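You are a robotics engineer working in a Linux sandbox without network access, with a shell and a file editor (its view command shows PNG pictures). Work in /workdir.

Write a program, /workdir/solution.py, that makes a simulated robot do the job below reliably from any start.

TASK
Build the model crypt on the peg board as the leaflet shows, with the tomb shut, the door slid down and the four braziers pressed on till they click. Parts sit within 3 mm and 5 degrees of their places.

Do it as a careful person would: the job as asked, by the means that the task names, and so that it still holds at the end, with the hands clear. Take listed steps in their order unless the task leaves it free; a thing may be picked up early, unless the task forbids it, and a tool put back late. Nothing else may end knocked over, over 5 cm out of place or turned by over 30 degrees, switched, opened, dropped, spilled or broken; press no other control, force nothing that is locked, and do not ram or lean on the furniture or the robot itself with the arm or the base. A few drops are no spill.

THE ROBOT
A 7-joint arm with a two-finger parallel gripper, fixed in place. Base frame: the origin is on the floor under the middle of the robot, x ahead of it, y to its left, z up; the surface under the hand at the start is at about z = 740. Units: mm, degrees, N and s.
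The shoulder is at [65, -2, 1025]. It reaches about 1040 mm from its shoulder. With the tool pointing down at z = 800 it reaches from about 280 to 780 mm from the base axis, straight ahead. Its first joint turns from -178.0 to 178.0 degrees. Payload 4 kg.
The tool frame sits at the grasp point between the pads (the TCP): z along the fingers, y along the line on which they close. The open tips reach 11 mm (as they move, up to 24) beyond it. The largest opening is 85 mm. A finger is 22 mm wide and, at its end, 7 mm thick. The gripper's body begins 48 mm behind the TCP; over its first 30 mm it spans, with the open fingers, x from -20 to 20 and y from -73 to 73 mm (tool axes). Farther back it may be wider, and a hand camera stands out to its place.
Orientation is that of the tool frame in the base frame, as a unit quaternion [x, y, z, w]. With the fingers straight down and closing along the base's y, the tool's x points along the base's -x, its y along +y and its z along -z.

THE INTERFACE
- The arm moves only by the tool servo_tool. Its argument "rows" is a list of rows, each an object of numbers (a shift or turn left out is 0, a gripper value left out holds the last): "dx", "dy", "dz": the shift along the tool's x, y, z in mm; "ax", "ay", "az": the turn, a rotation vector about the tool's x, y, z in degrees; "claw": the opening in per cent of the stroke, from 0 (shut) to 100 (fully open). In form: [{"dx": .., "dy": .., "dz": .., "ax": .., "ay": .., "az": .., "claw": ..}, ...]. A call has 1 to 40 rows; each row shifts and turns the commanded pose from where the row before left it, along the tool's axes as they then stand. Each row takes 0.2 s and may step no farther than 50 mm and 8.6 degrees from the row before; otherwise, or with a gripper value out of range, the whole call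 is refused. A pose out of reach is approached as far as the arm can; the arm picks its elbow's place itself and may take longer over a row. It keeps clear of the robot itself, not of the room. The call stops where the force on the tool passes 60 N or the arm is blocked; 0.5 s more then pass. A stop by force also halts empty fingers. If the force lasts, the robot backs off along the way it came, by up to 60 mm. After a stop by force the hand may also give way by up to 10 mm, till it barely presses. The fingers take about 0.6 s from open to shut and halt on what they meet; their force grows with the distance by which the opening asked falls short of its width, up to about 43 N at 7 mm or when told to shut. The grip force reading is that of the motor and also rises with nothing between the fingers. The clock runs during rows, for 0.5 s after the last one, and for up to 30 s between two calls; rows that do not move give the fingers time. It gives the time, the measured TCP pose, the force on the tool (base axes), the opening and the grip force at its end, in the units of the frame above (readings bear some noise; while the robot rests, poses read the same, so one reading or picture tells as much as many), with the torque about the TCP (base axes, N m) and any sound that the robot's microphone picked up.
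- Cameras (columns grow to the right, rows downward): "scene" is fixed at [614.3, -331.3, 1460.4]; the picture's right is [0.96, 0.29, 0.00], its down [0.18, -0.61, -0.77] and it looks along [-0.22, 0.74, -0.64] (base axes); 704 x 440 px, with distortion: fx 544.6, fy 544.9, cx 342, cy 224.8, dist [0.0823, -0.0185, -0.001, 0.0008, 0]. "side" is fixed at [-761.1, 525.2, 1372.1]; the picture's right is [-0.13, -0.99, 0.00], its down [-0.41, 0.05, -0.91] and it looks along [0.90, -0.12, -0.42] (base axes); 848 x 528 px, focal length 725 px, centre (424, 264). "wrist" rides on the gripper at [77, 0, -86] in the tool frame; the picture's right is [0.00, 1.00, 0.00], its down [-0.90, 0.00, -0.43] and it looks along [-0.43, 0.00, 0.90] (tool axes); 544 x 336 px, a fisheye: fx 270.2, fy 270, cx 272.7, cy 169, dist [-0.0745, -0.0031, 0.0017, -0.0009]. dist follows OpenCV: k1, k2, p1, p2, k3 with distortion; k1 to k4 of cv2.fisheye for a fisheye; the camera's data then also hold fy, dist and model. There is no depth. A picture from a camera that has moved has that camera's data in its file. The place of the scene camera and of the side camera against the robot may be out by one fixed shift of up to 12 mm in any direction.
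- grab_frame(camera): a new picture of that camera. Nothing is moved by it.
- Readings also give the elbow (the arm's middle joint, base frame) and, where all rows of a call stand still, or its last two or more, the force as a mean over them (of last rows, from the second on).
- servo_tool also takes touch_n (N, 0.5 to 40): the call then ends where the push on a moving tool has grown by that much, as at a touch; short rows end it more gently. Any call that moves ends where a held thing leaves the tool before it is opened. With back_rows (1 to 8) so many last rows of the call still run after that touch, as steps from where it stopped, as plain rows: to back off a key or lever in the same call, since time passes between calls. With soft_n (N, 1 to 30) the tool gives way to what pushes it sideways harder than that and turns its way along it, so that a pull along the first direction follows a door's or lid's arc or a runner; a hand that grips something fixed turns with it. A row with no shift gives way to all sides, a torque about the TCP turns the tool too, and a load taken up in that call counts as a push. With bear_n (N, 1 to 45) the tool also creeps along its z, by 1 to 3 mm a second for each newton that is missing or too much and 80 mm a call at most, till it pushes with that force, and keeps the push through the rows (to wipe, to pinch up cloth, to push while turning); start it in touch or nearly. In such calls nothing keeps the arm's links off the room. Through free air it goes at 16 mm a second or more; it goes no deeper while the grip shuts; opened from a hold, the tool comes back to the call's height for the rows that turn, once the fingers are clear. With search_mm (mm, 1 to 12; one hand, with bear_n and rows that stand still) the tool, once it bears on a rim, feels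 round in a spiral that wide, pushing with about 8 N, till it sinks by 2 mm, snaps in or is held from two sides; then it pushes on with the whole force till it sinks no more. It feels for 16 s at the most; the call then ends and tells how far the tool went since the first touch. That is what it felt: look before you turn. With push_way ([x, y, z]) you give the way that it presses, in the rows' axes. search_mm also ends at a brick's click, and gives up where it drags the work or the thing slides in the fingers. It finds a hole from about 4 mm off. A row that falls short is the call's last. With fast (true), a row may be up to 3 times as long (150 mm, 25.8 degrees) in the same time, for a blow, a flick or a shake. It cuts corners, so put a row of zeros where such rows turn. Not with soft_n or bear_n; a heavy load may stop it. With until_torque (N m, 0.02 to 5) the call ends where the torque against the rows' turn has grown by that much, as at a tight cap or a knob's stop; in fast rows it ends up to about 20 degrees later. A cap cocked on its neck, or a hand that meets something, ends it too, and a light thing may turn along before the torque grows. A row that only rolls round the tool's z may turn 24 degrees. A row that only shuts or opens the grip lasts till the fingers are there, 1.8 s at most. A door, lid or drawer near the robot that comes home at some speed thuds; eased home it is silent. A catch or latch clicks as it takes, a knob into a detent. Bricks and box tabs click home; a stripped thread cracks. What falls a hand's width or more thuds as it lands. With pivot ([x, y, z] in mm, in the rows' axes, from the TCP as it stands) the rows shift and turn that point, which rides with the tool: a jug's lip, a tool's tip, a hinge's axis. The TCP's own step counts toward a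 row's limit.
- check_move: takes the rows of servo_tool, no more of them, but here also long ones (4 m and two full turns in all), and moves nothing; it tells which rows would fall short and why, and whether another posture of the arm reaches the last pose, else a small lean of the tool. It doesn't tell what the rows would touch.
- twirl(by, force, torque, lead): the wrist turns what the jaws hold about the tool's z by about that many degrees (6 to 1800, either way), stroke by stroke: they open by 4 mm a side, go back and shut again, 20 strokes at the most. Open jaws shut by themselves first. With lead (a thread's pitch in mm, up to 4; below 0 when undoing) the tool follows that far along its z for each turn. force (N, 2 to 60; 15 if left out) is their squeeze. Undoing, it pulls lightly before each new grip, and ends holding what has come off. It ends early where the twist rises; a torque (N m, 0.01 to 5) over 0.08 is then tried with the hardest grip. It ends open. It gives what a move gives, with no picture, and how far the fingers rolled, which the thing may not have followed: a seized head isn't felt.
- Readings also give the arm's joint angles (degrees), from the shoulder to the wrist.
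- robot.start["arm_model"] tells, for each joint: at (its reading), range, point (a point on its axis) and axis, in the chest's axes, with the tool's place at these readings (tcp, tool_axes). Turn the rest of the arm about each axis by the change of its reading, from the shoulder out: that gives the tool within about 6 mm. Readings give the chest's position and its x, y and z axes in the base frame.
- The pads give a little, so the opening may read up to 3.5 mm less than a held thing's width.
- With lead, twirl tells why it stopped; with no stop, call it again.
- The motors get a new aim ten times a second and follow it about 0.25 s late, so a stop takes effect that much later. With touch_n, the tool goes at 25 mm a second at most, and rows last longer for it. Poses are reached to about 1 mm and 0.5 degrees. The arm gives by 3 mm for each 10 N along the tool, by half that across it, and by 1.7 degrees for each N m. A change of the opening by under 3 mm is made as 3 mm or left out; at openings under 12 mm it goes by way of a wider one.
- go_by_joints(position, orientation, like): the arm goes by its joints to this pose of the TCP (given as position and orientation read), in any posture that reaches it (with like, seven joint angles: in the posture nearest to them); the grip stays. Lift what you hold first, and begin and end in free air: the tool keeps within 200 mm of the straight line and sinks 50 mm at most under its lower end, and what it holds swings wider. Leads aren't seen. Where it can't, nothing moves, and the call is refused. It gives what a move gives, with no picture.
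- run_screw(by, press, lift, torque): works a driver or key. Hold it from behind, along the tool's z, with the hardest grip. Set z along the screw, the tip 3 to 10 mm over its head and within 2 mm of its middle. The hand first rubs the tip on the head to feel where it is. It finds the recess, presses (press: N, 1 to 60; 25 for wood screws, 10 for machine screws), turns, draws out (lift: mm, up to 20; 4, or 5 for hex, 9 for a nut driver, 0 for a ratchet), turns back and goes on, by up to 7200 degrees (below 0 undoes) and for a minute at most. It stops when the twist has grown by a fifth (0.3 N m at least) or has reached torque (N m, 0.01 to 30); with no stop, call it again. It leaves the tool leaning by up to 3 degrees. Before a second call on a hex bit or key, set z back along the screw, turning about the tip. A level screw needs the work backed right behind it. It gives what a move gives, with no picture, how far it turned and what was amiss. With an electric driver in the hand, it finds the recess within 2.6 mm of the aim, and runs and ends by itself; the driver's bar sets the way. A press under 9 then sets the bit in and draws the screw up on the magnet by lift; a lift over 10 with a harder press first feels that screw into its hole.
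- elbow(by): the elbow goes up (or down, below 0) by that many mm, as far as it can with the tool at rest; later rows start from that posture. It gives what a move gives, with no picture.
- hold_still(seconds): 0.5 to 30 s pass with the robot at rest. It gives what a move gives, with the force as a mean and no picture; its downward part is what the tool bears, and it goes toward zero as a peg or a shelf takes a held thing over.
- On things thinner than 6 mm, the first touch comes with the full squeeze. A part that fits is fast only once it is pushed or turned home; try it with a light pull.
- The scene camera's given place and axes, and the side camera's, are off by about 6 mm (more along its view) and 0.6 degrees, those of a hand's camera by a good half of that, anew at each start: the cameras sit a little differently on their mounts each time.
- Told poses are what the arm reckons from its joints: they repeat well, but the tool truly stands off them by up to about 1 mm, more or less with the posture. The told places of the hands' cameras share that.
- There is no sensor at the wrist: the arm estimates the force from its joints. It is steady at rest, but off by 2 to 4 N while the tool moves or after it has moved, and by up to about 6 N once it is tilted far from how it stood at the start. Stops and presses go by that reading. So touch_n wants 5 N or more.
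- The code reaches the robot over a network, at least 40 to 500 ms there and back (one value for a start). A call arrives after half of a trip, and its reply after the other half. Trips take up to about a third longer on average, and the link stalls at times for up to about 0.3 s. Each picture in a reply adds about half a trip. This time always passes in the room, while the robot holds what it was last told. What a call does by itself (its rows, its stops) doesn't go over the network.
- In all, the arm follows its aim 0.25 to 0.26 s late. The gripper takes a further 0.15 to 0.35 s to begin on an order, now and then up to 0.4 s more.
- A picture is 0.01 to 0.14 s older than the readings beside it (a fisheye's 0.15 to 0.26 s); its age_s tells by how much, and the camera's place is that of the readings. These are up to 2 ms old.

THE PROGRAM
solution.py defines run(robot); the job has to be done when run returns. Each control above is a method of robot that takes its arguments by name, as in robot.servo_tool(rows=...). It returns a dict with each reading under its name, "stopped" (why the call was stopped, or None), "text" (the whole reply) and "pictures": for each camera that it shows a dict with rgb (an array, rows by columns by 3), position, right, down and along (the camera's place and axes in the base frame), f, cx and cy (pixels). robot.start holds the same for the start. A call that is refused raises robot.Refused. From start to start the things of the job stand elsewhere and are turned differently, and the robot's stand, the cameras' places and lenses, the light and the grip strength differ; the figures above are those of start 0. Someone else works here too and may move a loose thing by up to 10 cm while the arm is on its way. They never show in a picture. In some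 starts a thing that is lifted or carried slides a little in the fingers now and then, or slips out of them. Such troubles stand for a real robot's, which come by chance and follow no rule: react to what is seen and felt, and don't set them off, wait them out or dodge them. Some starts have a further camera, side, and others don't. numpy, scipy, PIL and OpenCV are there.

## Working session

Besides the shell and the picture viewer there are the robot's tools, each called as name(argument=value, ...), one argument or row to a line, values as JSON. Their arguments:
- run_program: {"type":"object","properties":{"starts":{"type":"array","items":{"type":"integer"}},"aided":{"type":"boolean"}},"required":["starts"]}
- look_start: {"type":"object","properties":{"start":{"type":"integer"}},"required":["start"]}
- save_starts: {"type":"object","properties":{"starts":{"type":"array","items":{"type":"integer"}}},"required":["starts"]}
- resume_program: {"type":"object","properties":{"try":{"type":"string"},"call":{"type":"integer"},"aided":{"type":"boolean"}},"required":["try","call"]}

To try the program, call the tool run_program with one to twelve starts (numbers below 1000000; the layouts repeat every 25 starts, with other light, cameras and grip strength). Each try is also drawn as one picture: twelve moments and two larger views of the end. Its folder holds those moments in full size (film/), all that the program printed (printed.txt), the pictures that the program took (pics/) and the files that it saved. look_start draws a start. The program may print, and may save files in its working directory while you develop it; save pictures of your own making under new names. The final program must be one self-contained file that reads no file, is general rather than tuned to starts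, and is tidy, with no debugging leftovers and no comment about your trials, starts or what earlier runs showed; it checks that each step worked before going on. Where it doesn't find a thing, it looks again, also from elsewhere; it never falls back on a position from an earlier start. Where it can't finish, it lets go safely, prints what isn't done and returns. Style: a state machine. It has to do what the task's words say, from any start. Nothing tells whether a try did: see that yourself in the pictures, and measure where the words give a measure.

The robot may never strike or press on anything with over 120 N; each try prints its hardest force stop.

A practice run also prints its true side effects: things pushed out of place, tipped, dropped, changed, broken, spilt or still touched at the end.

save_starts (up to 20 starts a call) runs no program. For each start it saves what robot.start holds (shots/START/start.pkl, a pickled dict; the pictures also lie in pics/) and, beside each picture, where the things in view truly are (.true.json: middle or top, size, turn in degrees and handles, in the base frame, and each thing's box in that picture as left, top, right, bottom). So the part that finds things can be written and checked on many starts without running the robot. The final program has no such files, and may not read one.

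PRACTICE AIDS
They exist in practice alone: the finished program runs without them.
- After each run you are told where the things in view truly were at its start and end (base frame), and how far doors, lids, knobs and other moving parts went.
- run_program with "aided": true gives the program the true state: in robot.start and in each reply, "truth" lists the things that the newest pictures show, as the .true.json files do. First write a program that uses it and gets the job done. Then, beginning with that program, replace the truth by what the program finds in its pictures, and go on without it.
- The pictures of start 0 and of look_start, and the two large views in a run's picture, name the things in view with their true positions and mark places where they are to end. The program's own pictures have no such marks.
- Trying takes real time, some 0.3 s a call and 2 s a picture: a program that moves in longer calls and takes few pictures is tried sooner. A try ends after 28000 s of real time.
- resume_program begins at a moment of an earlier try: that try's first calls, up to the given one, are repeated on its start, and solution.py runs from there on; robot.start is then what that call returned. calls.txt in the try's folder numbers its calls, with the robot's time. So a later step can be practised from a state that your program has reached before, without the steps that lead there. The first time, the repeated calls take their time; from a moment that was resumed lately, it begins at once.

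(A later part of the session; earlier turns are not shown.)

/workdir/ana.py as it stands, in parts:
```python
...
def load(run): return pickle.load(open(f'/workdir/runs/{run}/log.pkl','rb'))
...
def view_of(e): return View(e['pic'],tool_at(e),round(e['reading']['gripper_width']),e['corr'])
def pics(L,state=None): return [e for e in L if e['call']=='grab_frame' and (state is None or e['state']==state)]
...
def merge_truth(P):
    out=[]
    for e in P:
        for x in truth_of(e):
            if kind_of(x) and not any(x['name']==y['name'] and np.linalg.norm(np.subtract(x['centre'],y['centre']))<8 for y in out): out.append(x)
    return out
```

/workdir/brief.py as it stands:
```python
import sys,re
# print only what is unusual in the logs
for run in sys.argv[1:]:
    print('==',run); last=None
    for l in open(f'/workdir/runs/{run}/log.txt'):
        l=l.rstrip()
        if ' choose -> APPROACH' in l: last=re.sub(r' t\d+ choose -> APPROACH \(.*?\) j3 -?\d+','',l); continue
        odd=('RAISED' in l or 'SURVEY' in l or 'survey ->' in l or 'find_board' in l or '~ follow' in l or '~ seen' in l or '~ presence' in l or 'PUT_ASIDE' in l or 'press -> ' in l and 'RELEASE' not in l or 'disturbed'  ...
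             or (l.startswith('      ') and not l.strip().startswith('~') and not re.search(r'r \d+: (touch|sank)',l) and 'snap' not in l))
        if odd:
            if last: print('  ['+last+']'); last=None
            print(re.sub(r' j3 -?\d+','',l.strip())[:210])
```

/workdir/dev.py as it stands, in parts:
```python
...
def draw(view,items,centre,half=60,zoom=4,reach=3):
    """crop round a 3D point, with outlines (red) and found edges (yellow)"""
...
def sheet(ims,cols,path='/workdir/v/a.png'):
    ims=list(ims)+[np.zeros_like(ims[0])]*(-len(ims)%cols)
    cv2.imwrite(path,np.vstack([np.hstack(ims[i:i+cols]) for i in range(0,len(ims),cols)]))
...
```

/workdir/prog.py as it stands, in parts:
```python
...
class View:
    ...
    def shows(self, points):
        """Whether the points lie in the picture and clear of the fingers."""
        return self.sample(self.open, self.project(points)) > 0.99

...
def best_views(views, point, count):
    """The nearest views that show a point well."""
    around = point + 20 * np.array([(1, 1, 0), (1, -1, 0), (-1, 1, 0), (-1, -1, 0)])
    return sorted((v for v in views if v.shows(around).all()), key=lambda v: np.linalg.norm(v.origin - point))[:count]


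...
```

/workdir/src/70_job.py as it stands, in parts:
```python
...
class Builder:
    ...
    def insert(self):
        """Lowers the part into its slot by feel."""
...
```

run_program(
  starts=[1,3,8,9,10,21],
  aided=true,
)

```text
start 1: the program ran to its end; ended at 3868 s after 1830 calls; force stops 0; side effects: none; picture: runs/021_start1/film.png
truly, at the start (base frame, mm): peg board middle [608.0, 287.0, 752.0], turned -33.0 degrees; pegged floor tile middle [920.0, 173.0, 749.0], turned -132.0 degrees; crypt wall tile middle [375.0, 234.0, 771.0], turned -166.0 degrees; crypt wall tile middle [395.0, 430.0, 771.0], turned 113.0 degrees; crypt wall tile middle [666.0, 41.0, 771.0], turned 144.0 degrees; grooved doorway tile middle [477.0, 131.0, 766.0], turned 24.0 degrees; crypt corner tile middle [554.0, 606.0, 777.0], turned 120.0 degrees; crypt corner tile middle [812.0, 186.0, 777.0], turned 93.0 degrees; crypt corner tile middle [729.0, -3.0, 777.0], turned 39.0 degrees; crypt corner tile middle [539.0, 469.0, 777.0], turned 134.0 degrees; model tomb middle [441.0, 573.0, 749.0], turned 137.0 degrees; tomb lid middle [554.0, 52.0, 746.0], turned -110.0 degrees; model plank door middle [431.0, 336.0, 769.0], turned -77.0 degrees; model brazier middle [578.0, 105.0, 749.0], turned 100.0 degrees; model brazier middle [325.0, 348.0, 749.0], turned 163.0 degrees; model brazier middle [734.0, 131.0, 749.0], turned -57.0 degrees
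truly, at the end (base frame, mm): peg board middle [608.0, 287.0, 752.0], turned -33.0 degrees; pegged floor tile middle [612.0, 292.0, 763.0], turned -32.0 degrees; crypt wall tile middle [640.0, 335.0, 785.0], turned -32.0 degrees; crypt wall tile middle [568.0, 321.0, 785.0], turned 57.0 degrees; crypt wall tile middle [655.0, 264.0, 785.0], turned -120.0 degrees; grooved doorway tile middle [583.0, 249.0, 780.0], turned 145.0 degrees; crypt corner tile middle [683.0, 308.0, 791.0], turned -122.0 degrees; crypt corner tile middle [596.0, 363.0, 791.0], turned -33.0 degrees; crypt corner tile middle [540.0, 277.0, 791.0], turned 54.0 degrees; crypt corner tile middle [502.0, 156.0, 777.0], turned 98.0 degrees; model tomb middle [612.0, 293.0, 776.0], turned 148.0 degrees; tomb lid middle [612.0, 293.0, 788.0], turned -32.0 degrees; model plank door middle [630.0, 222.0, 765.0], turned 105.0 degrees; model brazier middle [578.0, 105.0, 749.0], turned 100.0 degrees; model brazier middle [325.0, 348.0, 749.0], turned 163.0 degrees; model brazier middle [734.0, 131.0, 749.0], turned -57.0 degrees
Not in place: 1 x corner, 1 x door, 4 x brazier
t 3868.0 surveys 26 tries 67 mishaps 11

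start 3: the program ran to its end; ended at 4030 s after 1683 calls; force stops 0; side effects: none; picture: runs/021_start3/film.png
truly, at the start (base frame, mm): peg board middle [622.0, 394.0, 752.0], turned -41.0 degrees; pegged floor tile middle [810.0, 364.0, 749.0], turned 107.0 degrees; crypt wall tile middle [497.0, 499.0, 771.0], turned 28.0 degrees; crypt wall tile middle [433.0, 613.0, 771.0], turned 88.0 degrees; crypt wall tile middle [932.0, 355.0, 771.0], turned 172.0 degrees; grooved doorway tile middle [715.0, 142.0, 766.0], turned 41.0 degrees; crypt corner tile middle [316.0, 432.0, 777.0], turned 58.0 degrees; crypt corner tile middle [729.0, 255.0, 777.0], turned 104.0 degrees; crypt corner tile middle [576.0, 221.0, 777.0], turned 46.0 degrees; crypt corner tile middle [467.0, 745.0, 777.0], turned 166.0 degrees; model tomb middle [461.0, 314.0, 749.0], turned 64.0 degrees; tomb lid middle [668.0, 217.0, 746.0], turned -156.0 degrees; model plank door middle [404.0, 491.0, 769.0], turned -50.0 degrees; model brazier middle [471.0, 223.0, 749.0], turned -27.0 degrees; model brazier middle [426.0, 266.0, 749.0], turned 10.0 degrees; model brazier middle [686.0, 69.0, 749.0], turned -123.0 degrees
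truly, at the end (base frame, mm): peg board middle [622.0, 394.0, 752.0], turned -41.0 degrees; pegged floor tile middle [626.0, 399.0, 763.0], turned -43.0 degrees; crypt wall tile middle [665.0, 365.0, 785.0], turned -132.0 degrees; crypt wall tile middle [660.0, 438.0, 785.0], turned -41.0 degrees; crypt wall tile middle [587.0, 433.0, 785.0], turned 47.0 degrees; grooved doorway tile middle [592.0, 360.0, 780.0], turned 138.0 degrees; crypt corner tile middle [621.0, 472.0, 791.0], turned -41.0 degrees; crypt corner tile middle [631.0, 326.0, 791.0], turned 137.0 degrees; crypt corner tile middle [553.0, 395.0, 791.0], turned 49.0 degrees; crypt corner tile middle [699.0, 403.0, 791.0], turned -131.0 degrees; model tomb middle [626.0, 399.0, 776.0], turned -43.0 degrees; tomb lid middle [626.0, 399.0, 788.0], turned 137.0 degrees; model plank door middle [579.0, 344.0, 792.0], turned -43.0 degrees; model brazier middle [529.0, 393.0, 836.0], turned 179.0 degrees; model brazier middle [620.0, 496.0, 836.0], turned -114.0 degrees; model brazier middle [632.0, 302.0, 836.0], turned -77.0 degrees
Not in place: 1 x brazier
t 4029.4 surveys 19 tries 79 mishaps 6

start 8: the program ran to its end; ended at 849 s after 282 calls; force stops 0; side effects: none; picture: runs/021_start8/film.png
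truly, at the start (base frame, mm): peg board middle [401.0, 347.0, 752.0], turned -135.0 degrees; pegged floor tile middle [561.0, 94.0, 749.0], turned -151.0 degrees; crypt wall tile middle [305.0, 530.0, 771.0], turned -86.0 degrees; crypt wall tile middle [419.0, 578.0, 771.0], turned 172.0 degrees; crypt wall tile middle [770.0, 307.0, 771.0], turned -162.0 degrees; grooved doorway tile middle [578.0, 294.0, 766.0], turned 18.0 degrees; crypt corner tile middle [434.0, 788.0, 777.0], turned 92.0 degrees; crypt corner tile middle [532.0, 183.0, 777.0], turned 76.0 degrees; crypt corner tile middle [661.0, 185.0, 777.0], turned -142.0 degrees; crypt corner tile middle [246.0, 688.0, 777.0], turned 63.0 degrees; model tomb middle [165.0, 473.0, 749.0], turned -58.0 degrees; tomb lid middle [510.0, 453.0, 746.0], turned -95.0 degrees; model plank door middle [243.0, 490.0, 769.0], turned -43.0 degrees; model brazier middle [181.0, 532.0, 749.0], turned -73.0 degrees; model brazier middle [376.0, 144.0, 749.0], turned 36.0 degrees; model brazier middle [283.0, 261.0, 749.0], turned -83.0 degrees
truly, at the end (base frame, mm): peg board middle [401.0, 347.0, 752.0], turned -135.0 degrees; pegged floor tile middle [399.0, 356.0, 767.0], turned -133.0 degrees; crypt wall tile middle [305.0, 530.0, 771.0], turned -86.0 degrees; crypt wall tile middle [419.0, 578.0, 771.0], turned 172.0 degrees; crypt wall tile middle [770.0, 307.0, 771.0], turned -162.0 degrees; grooved doorway tile middle [578.0, 294.0, 766.0], turned 18.0 degrees; crypt corner tile middle [434.0, 788.0, 777.0], turned 92.0 degrees; crypt corner tile middle [532.0, 183.0, 777.0], turned 76.0 degrees; crypt corner tile middle [661.0, 185.0, 777.0], turned -142.0 degrees; crypt corner tile middle [246.0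, 688.0, 777.0], turned 63.0 degrees; model tomb middle [165.0, 473.0, 749.0], turned -58.0 degrees; tomb lid middle [510.0, 453.0, 746.0], turned -95.0 degrees; model plank door middle [243.0, 490.0, 769.0], turned -43.0 degrees; model brazier middle [181.0, 532.0, 749.0], turned -73.0 degrees; model brazier middle [376.0, 144.0, 749.0], turned 36.0 degrees; model brazier middle [283.0, 261.0, 749.0], turned -83.0 degrees
Not in place: 1 x floor, 1 x tomb, 1 x lid, 3 x wall, 1 x doorway, 4 x corner, 1 x door, 4 x brazier
t 848.9 surveys 6 tries 31 mishaps 1

start 9: the program ran to its end; ended at 4777 s after 1772 calls; force stops 0; side effects: crypt fire on the floor; picture: runs/021_start9/film.png
truly, at the start (base frame, mm): peg board middle [523.0, 385.0, 752.0], turned -53.0 degrees; pegged floor tile middle [601.0, 146.0, 749.0], turned 10.0 degrees; crypt wall tile middle [394.0, 663.0, 771.0], turned -141.0 degrees; crypt wall tile middle [432.0, 254.0, 771.0], turned 30.0 degrees; crypt wall tile middle [720.0, 175.0, 771.0], turned 128.0 degrees; grooved doorway tile middle [668.0, 87.0, 766.0], turned -145.0 degrees; crypt corner tile middle [414.0, 517.0, 777.0], turned -96.0 degrees; crypt corner tile middle [772.0, 275.0, 777.0], turned 21.0 degrees; crypt corner tile middle [648.0, 282.0, 777.0], turned 103.0 degrees; crypt corner tile middle [261.0, 563.0, 777.0], turned -148.0 degrees; model tomb middle [238.0, 379.0, 749.0], turned 77.0 degrees; tomb lid middle [588.0, 24.0, 746.0], turned -67.0 degrees; model plank door middle [336.0, 308.0, 769.0], turned -47.0 degrees; model brazier middle [463.0, 100.0, 749.0], turned -170.0 degrees; model brazier middle [254.0, 277.0, 749.0], turned 124.0 degrees; model brazier middle [592.0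, 240.0, 749.0], turned 180.0 degrees
truly, at the end (base frame, mm): peg board middle [523.0, 385.0, 752.0], turned -53.0 degrees; pegged floor tile middle [560.0, 92.0, 749.0], turned -91.0 degrees; crypt wall tile middle [394.0, 663.0, 771.0], turned -141.0 degrees; crypt wall tile middle [432.0, 254.0, 771.0], turned 30.0 degrees; crypt wall tile middle [720.0, 175.0, 771.0], turned 128.0 degrees; grooved doorway tile middle [668.0, 87.0, 766.0], turned -145.0 degrees; crypt corner tile middle [414.0, 517.0, 777.0], turned -96.0 degrees; crypt corner tile middle [772.0, 275.0, 777.0], turned 21.0 degrees; crypt corner tile middle [648.0, 282.0, 777.0], turned 103.0 degrees; crypt corner tile middle [261.0, 563.0, 777.0], turned -148.0 degrees; model tomb middle [238.0, 379.0, 749.0], turned 77.0 degrees; tomb lid middle [588.0, 23.0, 746.0], turned -69.0 degrees; model plank door middle [336.0, 308.0, 769.0], turned -47.0 degrees; model brazier middle [463.0, 100.0, 749.0], turned -170.0 degrees; model brazier middle [254.0, 277.0, 749.0], turned 124.0 degrees; model brazier middle [826.0, -166.0, 9.0], turned -176.0 degrees
Not in place: 1 x floor, 1 x tomb, 1 x lid, 3 x wall, 1 x doorway, 4 x corner, 1 x door, 4 x brazier
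t 4776.9 surveys 22 tries 25 mishaps 1

start 10: the program ran to its end; ended at 620 s after 264 calls; force stops 0; side effects: none; picture: runs/021_start10/film.png
truly, at the start (base frame, mm): peg board middle [443.0, 335.0, 752.0], turned -53.0 degrees; pegged floor tile middle [774.0, 210.0, 749.0], turned -26.0 degrees; crypt wall tile middle [386.0, 553.0, 771.0], turned 56.0 degrees; crypt wall tile middle [216.0, 368.0, 771.0], turned -83.0 degrees; crypt wall tile middle [799.0, 301.0, 771.0], turned -116.0 degrees; grooved doorway tile middle [490.0, 96.0, 766.0], turned -80.0 degrees; crypt corner tile middle [418.0, 686.0, 777.0], turned -66.0 degrees; crypt corner tile middle [685.0, 325.0, 777.0], turned -15.0 degrees; crypt corner tile middle [573.0, 155.0, 777.0], turned 120.0 degrees; crypt corner tile middle [293.0, 519.0, 777.0], turned 47.0 degrees; model tomb middle [288.0, 665.0, 749.0], turned -129.0 degrees; tomb lid middle [647.0, 187.0, 746.0], turned 71.0 degrees; model plank door middle [279.0, 421.0, 769.0], turned -67.0 degrees; model brazier middle [591.0, 280.0, 749.0], turned -67.0 degrees; model brazier middle [166.0, 461.0, 749.0], turned -167.0 degrees; model brazier middle [561.0, -14.0, 749.0], turned -112.0 degrees
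truly, at the end (base frame, mm): peg board middle [443.0, 335.0, 752.0], turned -53.0 degrees; pegged floor tile middle [448.0, 339.0, 763.0], turned -54.0 degrees; crypt wall tile middle [386.0, 553.0, 771.0], turned 56.0 degrees; crypt wall tile middle [216.0, 368.0, 771.0], turned -83.0 degrees; crypt wall tile middle [799.0, 301.0, 771.0], turned -116.0 degrees; grooved doorway tile middle [490.0, 96.0, 766.0], turned -80.0 degrees; crypt corner tile middle [418.0, 686.0, 777.0], turned -66.0 degrees; crypt corner tile middle [685.0, 325.0, 777.0], turned -15.0 degrees; crypt corner tile middle [573.0, 155.0, 777.0], turned 120.0 degrees; crypt corner tile middle [293.0, 519.0, 777.0], turned 47.0 degrees; model tomb middle [448.0, 339.0, 776.0], turned 126.0 degrees; tomb lid middle [579.0, 62.0, 753.0], turned -88.0 degrees; model plank door middle [279.0, 421.0, 769.0], turned -67.0 degrees; model brazier middle [591.0, 280.0, 749.0], turned -67.0 degrees; model brazier middle [166.0, 461.0, 749.0], turned -167.0 degrees; model brazier middle [561.0, -14.0, 749.0], turned -112.0 degrees
Not in place: 1 x lid, 3 x wall, 1 x doorway, 4 x corner, 1 x door, 4 x brazier
t 619.8 surveys 6 tries 28 mishaps 1

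start 21: the program ran to its end; ended at 694 s after 253 calls; force stops 0; side effects: none; picture: runs/021_start21/film.png
truly, at the start (base frame, mm): peg board middle [555.0, 454.0, 752.0], turned 41.0 degrees; pegged floor tile middle [719.0, 306.0, 749.0], turned 48.0 degrees; crypt wall tile middle [298.0, 563.0, 771.0], turned 136.0 degrees; crypt wall tile middle [290.0, 418.0, 771.0], turned -71.0 degrees; crypt wall tile middle [711.0, 166.0, 771.0], turned 149.0 degrees; grooved doorway tile middle [501.0, 282.0, 766.0], turned -46.0 degrees; crypt corner tile middle [473.0, 678.0, 777.0], turned 161.0 degrees; crypt corner tile middle [787.0, 393.0, 777.0], turned -33.0 degrees; crypt corner tile middle [592.0, 164.0, 777.0], turned -166.0 degrees; crypt corner tile middle [425.0, 598.0, 777.0], turned -3.0 degrees; model tomb middle [349.0, 670.0, 749.0], turned 131.0 degrees; tomb lid middle [380.0, 369.0, 746.0], turned -128.0 degrees; model plank door middle [352.0, 488.0, 769.0], turned -12.0 degrees; model brazier middle [343.0, 321.0, 749.0], turned 10.0 degrees; model brazier middle [626.0, 264.0, 749.0], turned -68.0 degrees; model brazier middle [518.0, 198.0, 749.0], turned -87.0 degrees
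truly, at the end (base frame, mm): peg board middle [555.0, 454.0, 752.0], turned 41.0 degrees; pegged floor tile middle [552.0, 458.0, 763.0], turned 41.0 degrees; crypt wall tile middle [298.0, 563.0, 771.0], turned 136.0 degrees; crypt wall tile middle [290.0, 418.0, 771.0], turned -71.0 degrees; crypt wall tile middle [711.0, 166.0, 771.0], turned 149.0 degrees; grooved doorway tile middle [501.0, 282.0, 766.0], turned -46.0 degrees; crypt corner tile middle [473.0, 678.0, 777.0], turned 161.0 degrees; crypt corner tile middle [787.0, 393.0, 777.0], turned -33.0 degrees; crypt corner tile middle [592.0, 164.0, 777.0], turned -166.0 degrees; crypt corner tile middle [425.0, 598.0, 777.0], turned -3.0 degrees; model tomb middle [233.0, 496.0, 752.0], turned 180.0 degrees; tomb lid middle [380.0, 369.0, 746.0], turned -128.0 degrees; model plank door middle [352.0, 488.0, 769.0], turned -12.0 degrees; model brazier middle [343.0, 321.0, 749.0], turned 10.0 degrees; model brazier middle [626.0, 264.0, 749.0], turned -68.0 degrees; model brazier middle [518.0, 198.0, 749.0], turned -87.0 degrees
Not in place: 1 x tomb, 1 x lid, 3 x wall, 1 x doorway, 4 x corner, 1 x door, 4 x brazier
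t 694.2 surveys 6 tries 27 mishaps 1
```

```bash
cd /workdir; for s in 8 10 21; do python brief.py 021_start$s | cut -c1-170 | head -22; done
```

```text
== 021_start8
36 t71 find_board -> CHOOSE (54.0s) board [404.81 343.22 753.99] -134.53 loose 16 missing {}
  [36 0 floor direct cost 4.8 w 50.8 tilt 0 at [561.  95. 748.]]
!!! FALL board floor [ -0. -12. 104.]
46   F [-0. -0. -2.] w 85.0  thud
48 t133 recover -> CHOOSE (0.0s)
60 t158 inspect -> SURVEY (1.1s)
87 t206 survey -> CHOOSE (51.0s) board [404.63 343.36 753.99] -134.52 loose 16 missing {}
87 t206 choose -> SURVEY (0.8s)
114 t284 survey -> SEARCH (48.7s) board [404.63 343.36 753.99] -134.52 loose 15 missing {'floor': 1}
136 t352 choose -> SURVEY (0.0s)
163 t429 survey -> SEARCH (55.3s) board [404.63 343.36 753.99] -134.52 loose 15 missing {'floor': 1}
183 t493 choose -> SURVEY (0.0s)
210 t572 survey -> SEARCH (50.1s) board [404.63 343.36 753.99] -134.52 loose 15 missing {'floor': 1}
232 t639 choose -> SURVEY (4.9s)
259 t716 survey -> SEARCH (45.0s) board [404.63 343.36 753.99] -134.52 loose 15 missing {'floor': 1}
== 021_start10
38 t56 find_board -> CHOOSE (42.2s) board [448.36 337.73 754.12] -53.43 loose 16 missing {}
  [52 1 tomb direct cost 1.0 w 24 tilt 0 at [288. 665. 749.]]
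~ follow -0.16 -> 0.82 [-0.   0.2 11.2 -0.   0.   0. ]
  [67 2 lid direct cost 3.1 w 26 tilt 0 at [648. 186. 747.]]
!!! FALL board lid [  8.  -2. 132.]
76   F [1. 0. 1.] w 85.2  thud
78 t170 recover -> CHOOSE (0.0s)
~ presence fl0.67 to0.73
90 t188 inspect -> SURVEY (1.2s)
119 t227 survey -> SEARCH (36.8s) board [448.23 338.01 754.12] -53.46 loose 13 missing {'lid': 1}
  [131 2 lid STAGE cost 12.5 w 33 tilt 52 at [469. 304. 762.]]
~ presence fl0.66 to0.72
155 t356 inspect -> SURVEY (1.3s)
182 t392 survey -> CHOOSE (37.2s) board [448.21 337.96 754.12] -53.47 loose 14 missing {}
182 t392 choose -> SURVEY (41.7s)
209 t457 survey -> CHOOSE (38.2s) board [448.21 337.96 754.12] -53.47 loose 14 missing {}
209 t457 choose -> SURVEY (40.8s)
236 t522 survey -> CHOOSE (39.6s) board [448.21 337.96 754.12] -53.47 loose 14 missing {}
236 t522 choose -> SURVEY (41.4s)
263 t587 survey -> CHOOSE (38.7s) board [448.21 337.96 754.12] -53.47 loose 14 missing {}
== 021_start21
38 t72 find_board -> CHOOSE (49.4s) board [552.87 457.44 754.11] 40.69 loose 16 missing {}
  [53 1 tomb direct cost 2.6 w 42 tilt 8 at [350. 671. 749.]]
!!! FALL board tomb [  7.   1. 118.]
64 t167 recover -> CHOOSE (0.0s)
~ presence fl0.72
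76 t190 inspect -> SURVEY (1.2s)
103 t236 survey -> SEARCH (50.9s) board [552.76 457.5  754.11] 40.70 loose 14 missing {'tomb': 1}
  [121 1 tomb STAGE cost 9.7 w 42 tilt 54 at [581. 474. 776.]]
~ follow -0.24 -> 0.41 [-4.9  0.2 12.2  0.  -2.7  0. ]
~ presence fl0.85
144 t383 inspect -> SURVEY (1.2s)
171 t431 survey -> CHOOSE (45.0s) board [552.61 457.57 754.11] 40.69 loose 15 missing {}
171 t431 choose -> SURVEY (47.7s)
198 t507 survey -> CHOOSE (41.8s) board [552.61 457.57 754.11] 40.69 loose 15 missing {}
198 t507 choose -> SURVEY (27.8s)
225 t584 survey -> CHOOSE (54.6s) board [552.61 457.57 754.11] 40.69 loose 15 missing {}
225 t584 choose -> SURVEY (25.1s)
252 t661 survey -> CHOOSE (44.3s) board [552.61 457.57 754.11] 40.69 loose 15 missing {}
```

```bash
cd /workdir; for s in 8 10 21 9; do echo == $s; grep -E "~ (find|take_in)" runs/021_start$s/log.txt | cut -c1-170 | head -8; done; cat > /tmp/v1.py <<'E'
import sys; sys.path.insert(0,'/workdir')
from ana import *
ims=[]
for run,at in (('021_start8',[399,356,767]),('021_start10',[579,62,750]),('021_start21',[233,496,750]),('021_start9',[560,92,749])):
    L=load(run); P=pics(L,'survey')[-13:]; V=[view_of(e) for e in P]
    for v in best_views(V,np.array(at,float),2): ims.append(cv2.resize(draw(v,[],at,60),(250,250),interpolation=cv2.INTER_AREA))
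sheet(ims,4)
E
python /tmp/v1.py
```

```text
== 8
      ~ take_in wall:0.60:1.00 doorway:0.59:1.00 brazier:0.53:0.10 brazier:0.52:0.10 brazier:0.50:0.10 corner:0.49:1.00 brazier:0.46:0.10 corner:0.42:1.00
      ~ take_in wall:0.59:1.00 brazier:0.52:0.10 brazier:0.52:0.10 brazier:0.49:0.10 brazier:0.48:0.10 corner:0.48:1.00 corner:0.46:1.00 floor:0.21:-0.11
      ~ take_in wall:0.60:1.00 wall:0.59:1.00 corner:0.59:1.00 brazier:0.57:0.10 corner:0.55:1.00 brazier:0.52:0.10 brazier:0.52:0.10 corner:0.44:1.00 brazier:0.44:0.10
      ~ find floor q 0.19 at [-55. 989. 752.] board [-138. -781.   -2.] up [0.   0.22 0.98]
      ~ take_in wall:0.57:1.00 brazier:0.51:0.10 brazier:0.50:0.10 brazier:0.49:0.10 corner:0.47:1.00 brazier:0.45:0.10 corner:0.45:1.00
      ~ find floor q 0.22 at [-62. 984. 748.] board [-130. -782.   -6.] up [0.03 0.02 1.  ]
      ~ take_in brazier:0.54:0.10 brazier:0.53:0.10 brazier:0.49:0.10 corner:0.47:1.00 brazier:0.44:0.10 corner:0.44:1.00
      ~ find floor q 0.26 at [-62. 988. 748.] board [-132. -785.   -6.] up [0.01 0.02 1.  ]
== 10
      ~ take_in lid:0.60:1.00 doorway:0.59:1.00 corner:0.56:1.00 brazier:0.55:0.10 brazier:0.53:0.10 brazier:0.43:0.10 brazier:0.41:0.10
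      ~ take_in wall:0.57:1.00 corner:0.55:1.00 brazier:0.55:0.10 brazier:0.53:0.10 brazier:0.44:0.10 brazier:0.42:0.10
      ~ find lid q 2.33 at [469. 304. 762.] board [40. -4.  8.] up [-0.03  0.   -1.  ]
      ~ take_in brazier:0.53:0.10 brazier:0.53:0.10 lid:0.50:0.00 brazier:0.43:0.10 brazier:0.41:0.10
      ~ take_in corner:0.59:1.00 corner:0.58:1.00 brazier:0.56:0.10 wall:0.52:1.00 lid:0.51:0.00 brazier:0.46:0.10 brazier:0.45:0.10 brazier:0.38:0.10
      ~ take_in wall:0.57:1.00 brazier:0.54:0.10 brazier:0.54:0.10 lid:0.48:0.00 brazier:0.45:0.10 brazier:0.41:0.10
      ~ take_in doorway:0.59:1.00 wall:0.57:1.00 brazier:0.54:0.10 brazier:0.53:0.10 lid:0.51:0.00 brazier:0.44:0.10 brazier:0.41:0.10
== 21
      ~ take_in doorway:0.58:1.00 wall:0.51:1.00 corner:0.49:1.00 brazier:0.48:0.10 brazier:0.47:0.10 brazier:0.43:0.10 brazier:0.41:0.10
      ~ take_in corner:0.59:1.00 lid:0.56:1.00 wall:0.56:1.00 brazier:0.53:0.10 brazier:0.52:0.10 brazier:0.51:0.10 brazier:0.51:0.10 wall:0.49:1.00 corner:0.43:1.00
      ~ find tomb q 2.31 at [581. 474. 776.] board [32. -6. 22.] up [ 0.26  0.25 -0.93]
      ~ take_in lid:0.59:1.00 brazier:0.55:0.10 wall:0.55:1.00 brazier:0.54:0.10 brazier:0.53:0.10 brazier:0.52:0.10 tomb:0.71:0.00 corner:0.45:1.00
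      ~ take_in wall:0.60:1.00 wall:0.58:1.00 lid:0.58:1.00 brazier:0.53:0.10 brazier:0.53:0.10 brazier:0.51:0.10 brazier:0.51:0.10 tomb:0.70:0.00 corner:0.46:1.00
      ~ take_in lid:0.60:1.00 corner:0.56:1.00 brazier:0.54:0.10 brazier:0.53:0.10 brazier:0.53:0.10 brazier:0.52:0.10 tomb:0.74:0.00 wall:0.49:1.00 corner:0.48:1.00
      ~ take_in corner:0.58:1.00 lid:0.58:1.00 brazier:0.55:0.10 brazier:0.53:0.10 brazier:0.53:0.10 brazier:0.53:0.10 wall:0.52:1.00 tomb:0.73:0.00 corner:0.47:1.00
== 9
      ~ take_in lid:0.60:1.00 corner:0.59:1.00 wall:0.57:1.00 corner:0.56:1.00 brazier:0.55:0.10 door:0.55:1.00 wall:0.51:1.00 brazier:0.51:0.10 brazier:0.51:0.10 brazier
      ~ take_in wall:0.57:1.00 brazier:0.52:0.10 brazier:0.51:0.10 brazier:0.51:0.10 wall:0.50:1.00 floor:0.47:1.00
      ~ find doorway q 0.09 at [529. 249. 773.] board [111. -84.  19.] up [ 0.89  0.17 -0.42]
      ~ find brazier q 0.84 at [513. 271. 762.] board [ 84. -84.   8.] up [-0.91  0.   -0.41]
      ~ find doorway q 1.06 at [537. 280. 757.] board [ 92. -59.   3.] up [-0.    0.68 -0.74]
      ~ find brazier q 1.29 at [535. 258. 755.] board [107. -74.   1.] up [-0.9   0.    0.44]
      ~ take_in corner:0.60:1.00 wall:0.59:1.00 wall:0.58:1.00 brazier:0.51:0.10 brazier:0.50:0.10 brazier:0.49:0.10 floor:0.46:1.00
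      ~ find doorway q 0.01 at [654. 254. 776.] board [183.  18.  22.] up [-0.85  0.05 -0.52]
```

View /workdir/v/a.png

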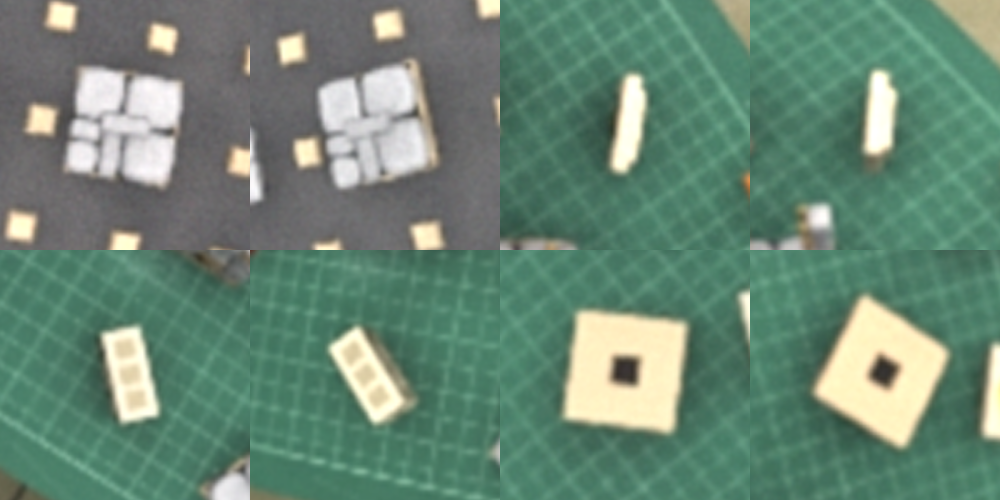

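```bash
cd /workdir; f() { grep -vE "~ take_in|choose -> (INSPECT|SURVEY)|approach -> GRIP|grip -> CARRY|carry -> |recover ->|set_down -> CHOOSE|insert -> PRESS|press -> RELEASE|release -> CHOOSE|inspect -> SURVEY|search -> CHOOSE|r [0-9]+: (touch|sank)|presence [^!]*$" runs/021_start$1/log.txt | sed -E 's/ \([0-9.]+s\) j3 -?[0-9]+//; s/board \[[0-9. ]+\] -?[0-9.]+ //; s/ t[0-9]+ / /; s/choose -> APPROACH //; s/^ +/ /; s/~ find/f/; s/ at \[[^]]*\] board/ B/' | cut -c1-130; }; f 9 | head -44
```

```text
38 find_board -> CHOOSE loose 16 missing {}
38 0 floor direct cost 4.8 w 50.8 tilt 0 at [602. 146. 749.]
!!! FALL thing floor [151. -27. 111.]
 47   F [-1. -2.  1.] w 85.2  thud
 48   F [-1. -2.  1.] w 85.2  thud
88 survey -> SEARCH loose 14 missing {'doorway': 1, 'brazier': 1}
 f doorway q 0.09 B [111. -84.  19.] up [ 0.89  0.17 -0.42]
 f brazier q 0.84 B [ 84. -84.   8.] up [-0.91  0.   -0.41]
 f doorway q 1.06 B [ 92. -59.   3.] up [-0.    0.68 -0.74]
 f brazier q 1.29 B [107. -74.   1.] up [-0.9   0.    0.44]
124 0 doorway STAGE cost 4.8 w 50.8 tilt 8 at [537. 280. 757.]
176 survey -> SEARCH loose 14 missing {'doorway': 1, 'brazier': 1}
 f doorway q 0.01 B [183.  18.  22.] up [-0.85  0.05 -0.52]
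 f brazier q 0.33 B [ 15. -67.   8.] up [-0.81  0.   -0.59]
 f doorway q 0.82 B [ 226. -112.    4.] up [-0.    0.71 -0.7 ]
 f brazier q 1.27 B [ 197. -115.   -5.] up [-1.    0.    0.02]
 f doorway q 0.43 B [ 206. -102.   13.] up [0.05 0.06 1.  ]
 f brazier q 1.45 B [ 196. -111.   -2.] up [-0.96  0.    0.27]
226 0 doorway STAGE cost 1.2 w 50 tilt 0 at [576. 141. 759.]
235 grip -> SURVEY 
262 survey -> SEARCH loose 14 missing {'doorway': 1, 'brazier': 1}
 f doorway q 0.00 B [-190.   27.   24.] up [-0.2  -0.47 -0.86]
 f brazier q 0.37 B [ 10. -69.   7.] up [-0.83  0.   -0.56]
 f doorway q 0.87 B [ 222. -114.    4.] up [-0.01  0.71 -0.7 ]
 f brazier q 1.37 B [ 201. -123.   -1.] up [-0.93  0.    0.36]
 f doorway q 0.67 B [206. -97.  12.] up [-0.08 -0.21  0.97]
 f brazier q 1.45 B [ 195. -112.   -3.] up [-0.97  0.    0.26]
351 survey -> SEARCH loose 14 missing {'doorway': 1, 'brazier': 1}
 f doorway q 0.01 B [-191.    4.   42.] up [ 0.77 -0.13 -0.62]
 f brazier q 0.37 B [ 26. -57.   8.] up [-0.81  0.   -0.58]
 f doorway q 0.88 B [ 222. -114.    4.] up [-0.01  0.72 -0.69]
 f brazier q 1.22 B [ 207. -110.   -5.] up [-1.    0.   -0.01]
 f doorway q 0.64 B [ 220. -117.   13.] up [-0.09 -0.17  0.98]
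 f brazier q 1.37 B [ 210. -113.   -3.] up [-0.96  0.    0.27]
399 0 doorway STAGE cost 1.2 w 50 tilt 1 at [573. 143. 758.]
408 grip -> SURVEY 
435 survey -> SEARCH loose 14 missing {'doorway': 1, 'brazier': 1}
 f doorway q 0.01 B [193.  36.   8.] up [ 0.08 -0.97 -0.21]
 f brazier q 0.44 B [  9. -69.   8.] up [-0.8  0.  -0.6]
 f doorway q 0.78 B [ 220. -116.   11.] up [ 0.02 -0.17  0.98]
 f brazier q 1.42 B [ 202. -124.   -0.] up [-0.88  0.    0.48]
 f doorway q 0.64 B [ 190. -117.   14.] up [0.18 0.07 0.98]
 f brazier q 1.38 B [ 197. -111.   -2.] up [-0.95  0.    0.31]
524 survey -> SEARCH loose 14 missing {'doorway': 1, 'brazier': 1}
```

```bash
cd /workdir; cat > /tmp/v1.py <<'E'
import sys; sys.path.insert(0,'/workdir')
from ana import *
L=load('021_start9'); ims=[]
for lo,hi,at in ((48,88,[545,240,750]),(88,124,[545,240,750]),(124,135,[545,260,750]),(135,176,[560,120,750])):
    V=[view_of(e) for e in pics(L) if lo<e['n']<=hi]
    v=sorted(V,key=lambda v:np.linalg.norm(v.origin-at)+1000*(not v.shows(np.array([at]))[0]))[0]
    ims.append(cv2.resize(draw(v,[],at,150),(300,300),interpolation=cv2.INTER_AREA))
sheet(ims,4)
for n in (47,88,176):
    P=[e for e in pics(L) if n-30<e['n']<=n]
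    print(n,[(t['name'][-14:],np.round(t['centre']).tolist(),t['tilt']) for t in merge_truth(P) if np.linalg.norm(np.subtract(t['centre'][:2],[580,180]))<140])
E
python /tmp/v1.py; sed -n 1,200p runs/021_start9/log.txt | grep -nE "^ +4[0-9] " 
```

```text
47 [('ged floor tile', [601.0, 146.0, 749.0], 0), ('d doorway tile', [668.0, 87.0, 766.0], 0), ('pt corner tile', [648.0, 282.0, 777.0], 0), ('model brazier', [592.0, 240.0, 749.0], 84)]
88 [('ged floor tile', [541.0, 261.0, 753.0], 163), ('d doorway tile', [668.0, 87.0, 766.0], 0), ('pt corner tile', [648.0, 282.0, 777.0], 0)]
176 [('ged floor tile', [561.0, 158.0, 749.0], 180), ('d doorway tile', [668.0, 87.0, 766.0], 0), ('pt corner tile', [648.0, 282.0, 777.0], 0)]
7:      47   F [-1. -2.  1.] w 85.2  thud
8:      48   F [-1. -2.  1.] w 85.2  thud
```

View /workdir/v/a.png

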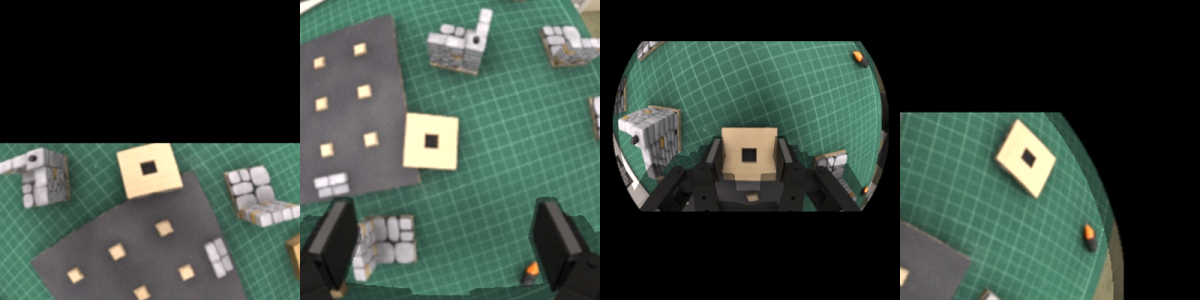

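```bash
cd /workdir; cat > flow.sh <<'E'
grep -vE "~ take_in|choose -> (INSPECT)|approach -> GRIP|grip -> CARRY|carry -> |recover ->|set_down -> CHOOSE|insert -> PRESS|press -> RELEASE|release -> CHOOSE|inspect -> SURVEY|search -> CHOOSE|r [0-9]+: (touch|sank)|presence [^!]*$|thud|snap|~ find [a-z]+ q (-|0\.[01])" runs/$1/log.txt | sed -E 's/ \([0-9.]+s\) j3 -?[0-9]+//; s/board \[[0-9. ]+\] -?[0-9.]+ //; s/ t[0-9]+ / /; s/choose -> APPROACH //; s/^ +/ /; s/~ find/f/; s/ at \[[^]]*\] board/ B/; s/ +/ /g; s/\. / /g; s/\.\]/]/g; s/missing \{\}//' | grep -v " direct cost" | cut -c1-150
E
bash flow.sh 021_start1 | head -90
```

```text
38 find_board -> CHOOSE loose 16 
38 0 corner STAGE cost 1.4 w 11 tilt 15 at [804 176 772]
50 0 floor STAGE cost 11.0 w 50.8 tilt 45 at [920 173 748]
!!! FALL board floor [ 10 -3 105]
112 survey -> SEARCH loose 15 missing {'floor': 1}
 f floor q 2.71 B [ 11 -16 14] up [-0.05 -0.11 0.99]
130 0 floor STAGE cost 4.2 w 50.8 tilt 8 at [612 272 768]
 135 F [0 1 2] w 26.8 r 5: the held thing left the tool 
135 grip RAISED Dropped ['grip:1791', 'rise_from:1624', 'travel:1495', 'follow:1488', 'take:1471'] 
176 survey -> SEARCH loose 15 missing {'floor': 1}
 f floor q 2.65 B [ 11 -17 14] up [0.06 0.1 0.99]
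194 0 floor STAGE cost 4.3 w 50.8 tilt 8 at [611 271 768]
244 survey -> CHOOSE loose 16 
 ~ disturbed True
261 approach -> SURVEY 
288 survey -> CHOOSE loose 15 
!!! FALL thing wall [-683 -35 111]
401 survey -> SEARCH loose 10 missing {'wall': 1}
 f wall q 1.38 B [-632 -35 7] up [ 0.01 -1 -0.01]
437 5 wall STAGE cost 11.1 w 50.8 tilt 45 at [ 62 606 761]
488 survey -> CHOOSE loose 11 
 526 [ 214.9 -313.2 72.2 0.3 -0.1 -177.3] F [0 1 3] w 0.0 r 6: the held thing left the tool 
526 grip RAISED Dropped ['grip:1791', 'rise_from:1624', 'travel:1495', 'follow:1488', 'take:1471'] 
567 survey -> CHOOSE loose 9 
 591 [-131.5 -310 49.5 0 -0.4 -17.5] F [1 1 1] w 0.0 r 5: the held thing left the tool 
591 grip RAISED Dropped ['grip:1791', 'rise_from:1624', 'travel:1495', 'follow:1488', 'take:1471'] 
632 survey -> CHOOSE loose 8 
 639 [-135 -314.6 77.2 -0 0.1 -17 ] F [ 0 -1 2] w 0.0 r 6: the held thing left the tool 
639 grip RAISED Dropped ['grip:1791', 'rise_from:1624', 'travel:1495', 'follow:1488', 'take:1471'] 
680 survey -> CHOOSE loose 8 
 702 [ 266.2 -211.7 42.6 0 0.1 -12.9] F [ 1 -1 2] w 0.0 r 5: the held thing left the tool 
702 grip RAISED Dropped ['grip:1791', 'rise_from:1624', 'travel:1495', 'follow:1488', 'take:1471'] 
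743 survey -> CHOOSE loose 7 
758 10 corner STAGE cost 3.9 w 50 tilt 15 at [551 594 772]
 ~ follow 0.56 -> 0.79 [ 1.9 -0.3 -0.2 0 -3.4 -0 ]
!!! FALL board door [ 7 -59 118]
 ~ presence fl0.62 to0.64 li0.64 wa0.78 wa0.76 wa0.70 do0.46! co0.75 co0.66 co0.57 co0.70
835 survey -> SEARCH loose 5 missing {'doorway': 1}
 f doorway q 0.54 B [ 1 -64 25] up [-0.06 -0.07 1 ]
871 6 doorway STAGE cost 5.8 w 11 tilt 4 at [578 237 779]
 ~ presence fl0.62 to0.67 li0.63 wa0.79 wa0.77 wa0.72 do0.16! co0.76 co0.70 co0.59 co0.71
921 survey -> CHOOSE loose 6 
931 insert -> CARRY 
935 insert -> PUT_ASIDE 
935 put_aside -> CARRY 
 ~ presence fl0.58 to0.66 li0.64 wa0.79 wa0.77 wa0.69 do0.20! co0.77 co0.71 co0.41! co0.72
980 survey -> SEARCH loose 6 missing {'corner': 1}
 f corner q 1.56 B [ 71 -58 36] up [ 0.21 -0.12 0.97]
1016 6 corner STAGE cost 0.8 w 11 tilt 10 at [640 204 790]
 ~ presence fl0.69 to0.69 li0.63 wa0.79 wa0.79 wa0.74 do0.22! co0.76 co0.72 co-0.36! co0.72
1069 survey -> CHOOSE loose 7 
1087 insert -> CARRY 
 ~ follow 0.65 -> 0.85 [ 0.7 0.2 -0.1 0 -2.9 0 ]
1110 insert -> CARRY 
1114 insert -> PUT_ASIDE 
1114 put_aside -> CARRY 
 ~ presence fl0.70 to0.69 li0.63 wa0.79 wa0.77 wa0.74 do0.68 co0.75 co0.66 co-0.42! co0.71
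1159 survey -> CHOOSE loose 6 
1172 insert -> CARRY 
 ~ follow 0.08 -> 0.42 [-3.2 0.3 -0.4 0 15 0 ]
1176 insert -> PUT_ASIDE 
1176 put_aside -> CARRY 
 ~ follow 0.09 -> 0.46 [-3.2 -0 -0.4 0 15 0 ]
 ~ presence fl0.68 to0.66 li0.63 wa0.79 wa0.77 wa0.74 do0.45! co0.77 co0.65 co-0.45! co0.72
1223 survey -> SEARCH loose 6 missing {'doorway': 1}
 f doorway q 1.38 B [ 15 -66 35] up [ 0.83 -0.11 0.54]
1259 6 doorway STAGE cost 5.5 w 11 tilt 31 at [588 228 789]
 ~ presence fl0.73 to0.71 li0.64 wa0.79 wa0.79 wa0.75 do0.36! co0.76 co0.72 co-0.46! co0.72
1312 survey -> CHOOSE loose 7 
 ~ follow 0.29 -> 0.81 [ 1.1 0.1 2.1 0 -3.2 0 ]
1336 insert -> CARRY 
1340 insert -> PUT_ASIDE 
1340 put_aside -> CARRY 
1343 set_down RAISED Blocked ['set_down:1870'] 
 1344 F [1 0 2] w 0.0 r 4: the held thing left the tool 
1344 recover RAISED Dropped ['recover:1881', 'follow:1488', 'take:1471'] 
 ~ presence fl0.71 to0.68 li0.63 wa0.79 wa0.78 wa0.74 do0.75 co0.75 co0.68 co-0.47! co0.71
1387 survey -> CHOOSE loose 6 
1397 insert -> CARRY 
1401 insert -> PUT_ASIDE 
1401 put_aside -> CARRY 
 ~ presence fl0.72 to0.70 li0.63 wa0.79 wa0.79 wa0.75 do0.75 co0.76 co0.68 co-0.47! co0.72
1446 survey -> CHOOSE loose 6 
1458 insert -> CARRY 
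1462 insert -> PUT_ASIDE 
1462 put_aside -> CARRY 
 1465 {'touch_n'} F [ 1 -1 4] w 0.0 r 10: the held thing left the tool 
1465 set_down RAISED Dropped ['set_down:1865', 'come_down:1629', 'follow:1488', 'take:1471'] 
 ~ presence fl0.72 to0.71 li0.64 wa0.79 wa0.78 wa0.74 do0.75 co0.76 co0.68 co-0.46! co0.71
1506 survey -> CHOOSE loose 6 
```

```bash
cd /workdir; bash flow.sh 021_start3 | grep -v RAISED | head -75
```

```text
38 find_board -> CHOOSE loose 16 
38 0 floor STAGE cost 5.7 w 50.8 tilt 22 at [810 364 749]
!!! FALL board floor [ 10 -13 104]
100 survey -> SEARCH loose 15 missing {'floor': 1}
 f floor q 2.61 B [ 19 -26 14] up [0.1 0.02 0.99]
118 0 floor STAGE cost 4.3 w 50.8 tilt 6 at [623 366 768]
 ~ follow 0.25 -> 0.77 [ 1.3 0.1 2.8 -0 -1 0 ]
168 survey -> CHOOSE loose 16 
215 survey -> CHOOSE loose 16 
!!! FALL board wall [ 12 55 105]
311 survey -> CHOOSE loose 13 
311 3 wall STAGE cost 0.2 w 11 tilt 0 at [426 614 756]
340 4 wall STAGE cost 8.6 w 11 tilt 45 at [931 349 756]
389 survey -> CHOOSE loose 12 
404 5 wall STAGE cost 10.6 w 50.8 tilt 15 at [699 488 759]
417 5 wall STAGE cost 9.9 w 50.8 tilt 45 at [398 350 759]
 ~ seen_closely wall -> wall moved [ 1.5 14.1]
419 approach -> CHOOSE 
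419 5 wall STAGE cost 9.9 w 50.8 tilt 45 at [396 348 759]
511 10 corner STAGE cost 4.9 w 11 tilt 30 at [472 735 773]
!!! FALL thing door [-560 -163 118]
587 survey -> SEARCH loose 4 missing {'door': 1}
 f door q 0.27 B [-599 -162 8] up [-0.98 0.01 0.21]
641 11 door STAGE cost 0.1 w 11 tilt 0 at [ 68 672 763]
693 survey -> CHOOSE loose 5 
 ~ follow 0.01 -> 0.68 [-2 -0.2 6 -0 -1.8 0 ]
 705 {'search_mm', 'bear_n'} [ 9.2 2.5 14.8 1 -0.9 -0.3] F [ 1 -4 5] w 10.9 
706 insert -> CARRY 
744 press -> PUT_ASIDE 
744 put_aside -> CARRY 
 ~ presence fl0.62 to0.69 li0.62 wa0.75 wa0.74 wa0.74 do0.73 co0.72 co0.46! co0.67 co0.70 do-0.29!
789 survey -> SEARCH loose 4 missing {'corner': 1, 'door': 1}
 f corner q 1.27 B [-72 -60 35] up [ 0.01 -0.17 0.99]
 f door q 1.67 B [ -1 -73 73] up [ 0.97 -0.01 0.25]
843 8 corner STAGE cost 0.6 w 11 tilt 8 at [532 401 790]
 ~ presence fl0.63 to0.70 li0.61 wa0.75 wa0.75 wa0.74 do0.74 co0.72 co-0.46! co0.67 co0.70 do0.06!
894 survey -> CHOOSE loose 6 
 ~ seen_closely none
913 approach -> SURVEY 
940 survey -> SEARCH loose 4 missing {'door': 1}
 f door q 1.68 B [ 0 -70 64] up [-0.77 0.01 -0.64]
 f door q 0.98 B [-220 -79 -3] up [-0.01 0.99 -0.15]
1012 11 door STAGE cost 5.2 w 4 tilt 30 at [579 346 818]
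 ~ presence fl0.65 to0.71 li0.62 wa0.76 wa0.76 wa0.75 do0.73 co0.73 co0.65 co0.68 co0.71 do-0.27!
1064 survey -> CHOOSE loose 5 
 ~ follow 0.29 -> 0.71 [ 1.8 0.2 1.5 0 -2.7 0 ]
 ~ seen_closely brazier -> brazier moved [3.6 1 ]
!!! FALL board brazier [-49 64 172]
 ~ presence fl0.62 to0.69 li0.62 wa0.75 wa0.74 wa0.73 do0.46! co0.72 co0.60 co0.65 co0.69 do0.36 br0.46
1149 survey -> SEARCH loose 2 missing {'doorway': 1, 'brazier': 1}
 f doorway q 0.41 B [ -6 -66 30] up [-0.18 0.04 0.98]
 f brazier q 1.84 B [ 4 -50 19] up [-0.94 0 0.34]
1185 6 doorway STAGE cost 10.5 w 50 tilt 11 at [578 353 785]
1195 grip -> SURVEY 
1222 survey -> SEARCH loose 3 missing {'doorway': 1}
 f doorway q 0.54 B [ -1 -66 26] up [-0 -0.01 1 ]
1297 survey -> CHOOSE loose 3 
1297 13 brazier STAGE cost 0.0 w 18 tilt 0 at [424 266 749]
1326 14 brazier STAGE cost 0.0 w 18 tilt 0 at [686 69 749]
1358 choose -> SURVEY 
1385 survey -> SEARCH loose 0 missing {'brazier': 1}
 f brazier q 1.75 B [ 33 -56 21] up [-1 0 0.1]
 f brazier q 0.51 B [-809 -9 -0] up [-0.21 0 0.98]
1439 choose -> SURVEY 
1466 survey -> SEARCH loose 0 missing {'brazier': 1}
 f brazier q 1.76 B [ 33 -56 24] up [-0.98 0 0.21]
 f brazier q 0.55 B [-809 -9 -0] up [-0.22 0 0.98]
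1520 choose -> SURVEY 
1547 survey -> SEARCH loose 0 missing {'brazier': 1}
 f brazier q 1.74 B [ 33 -56 20] up [-0.99 0 0.15]
 f brazier q 0.55 B [-809 -9 -0] up [-0.18 0 0.98]
1601 choose -> SURVEY 
1628 survey -> SEARCH loose 0 missing {'brazier': 1}
 f brazier q 1.78 B [ 33 -56 22] up [-0.98 0 0.18]
 f brazier q 0.51 B [-809 -9 0] up [-0.26 0 0.97]
```

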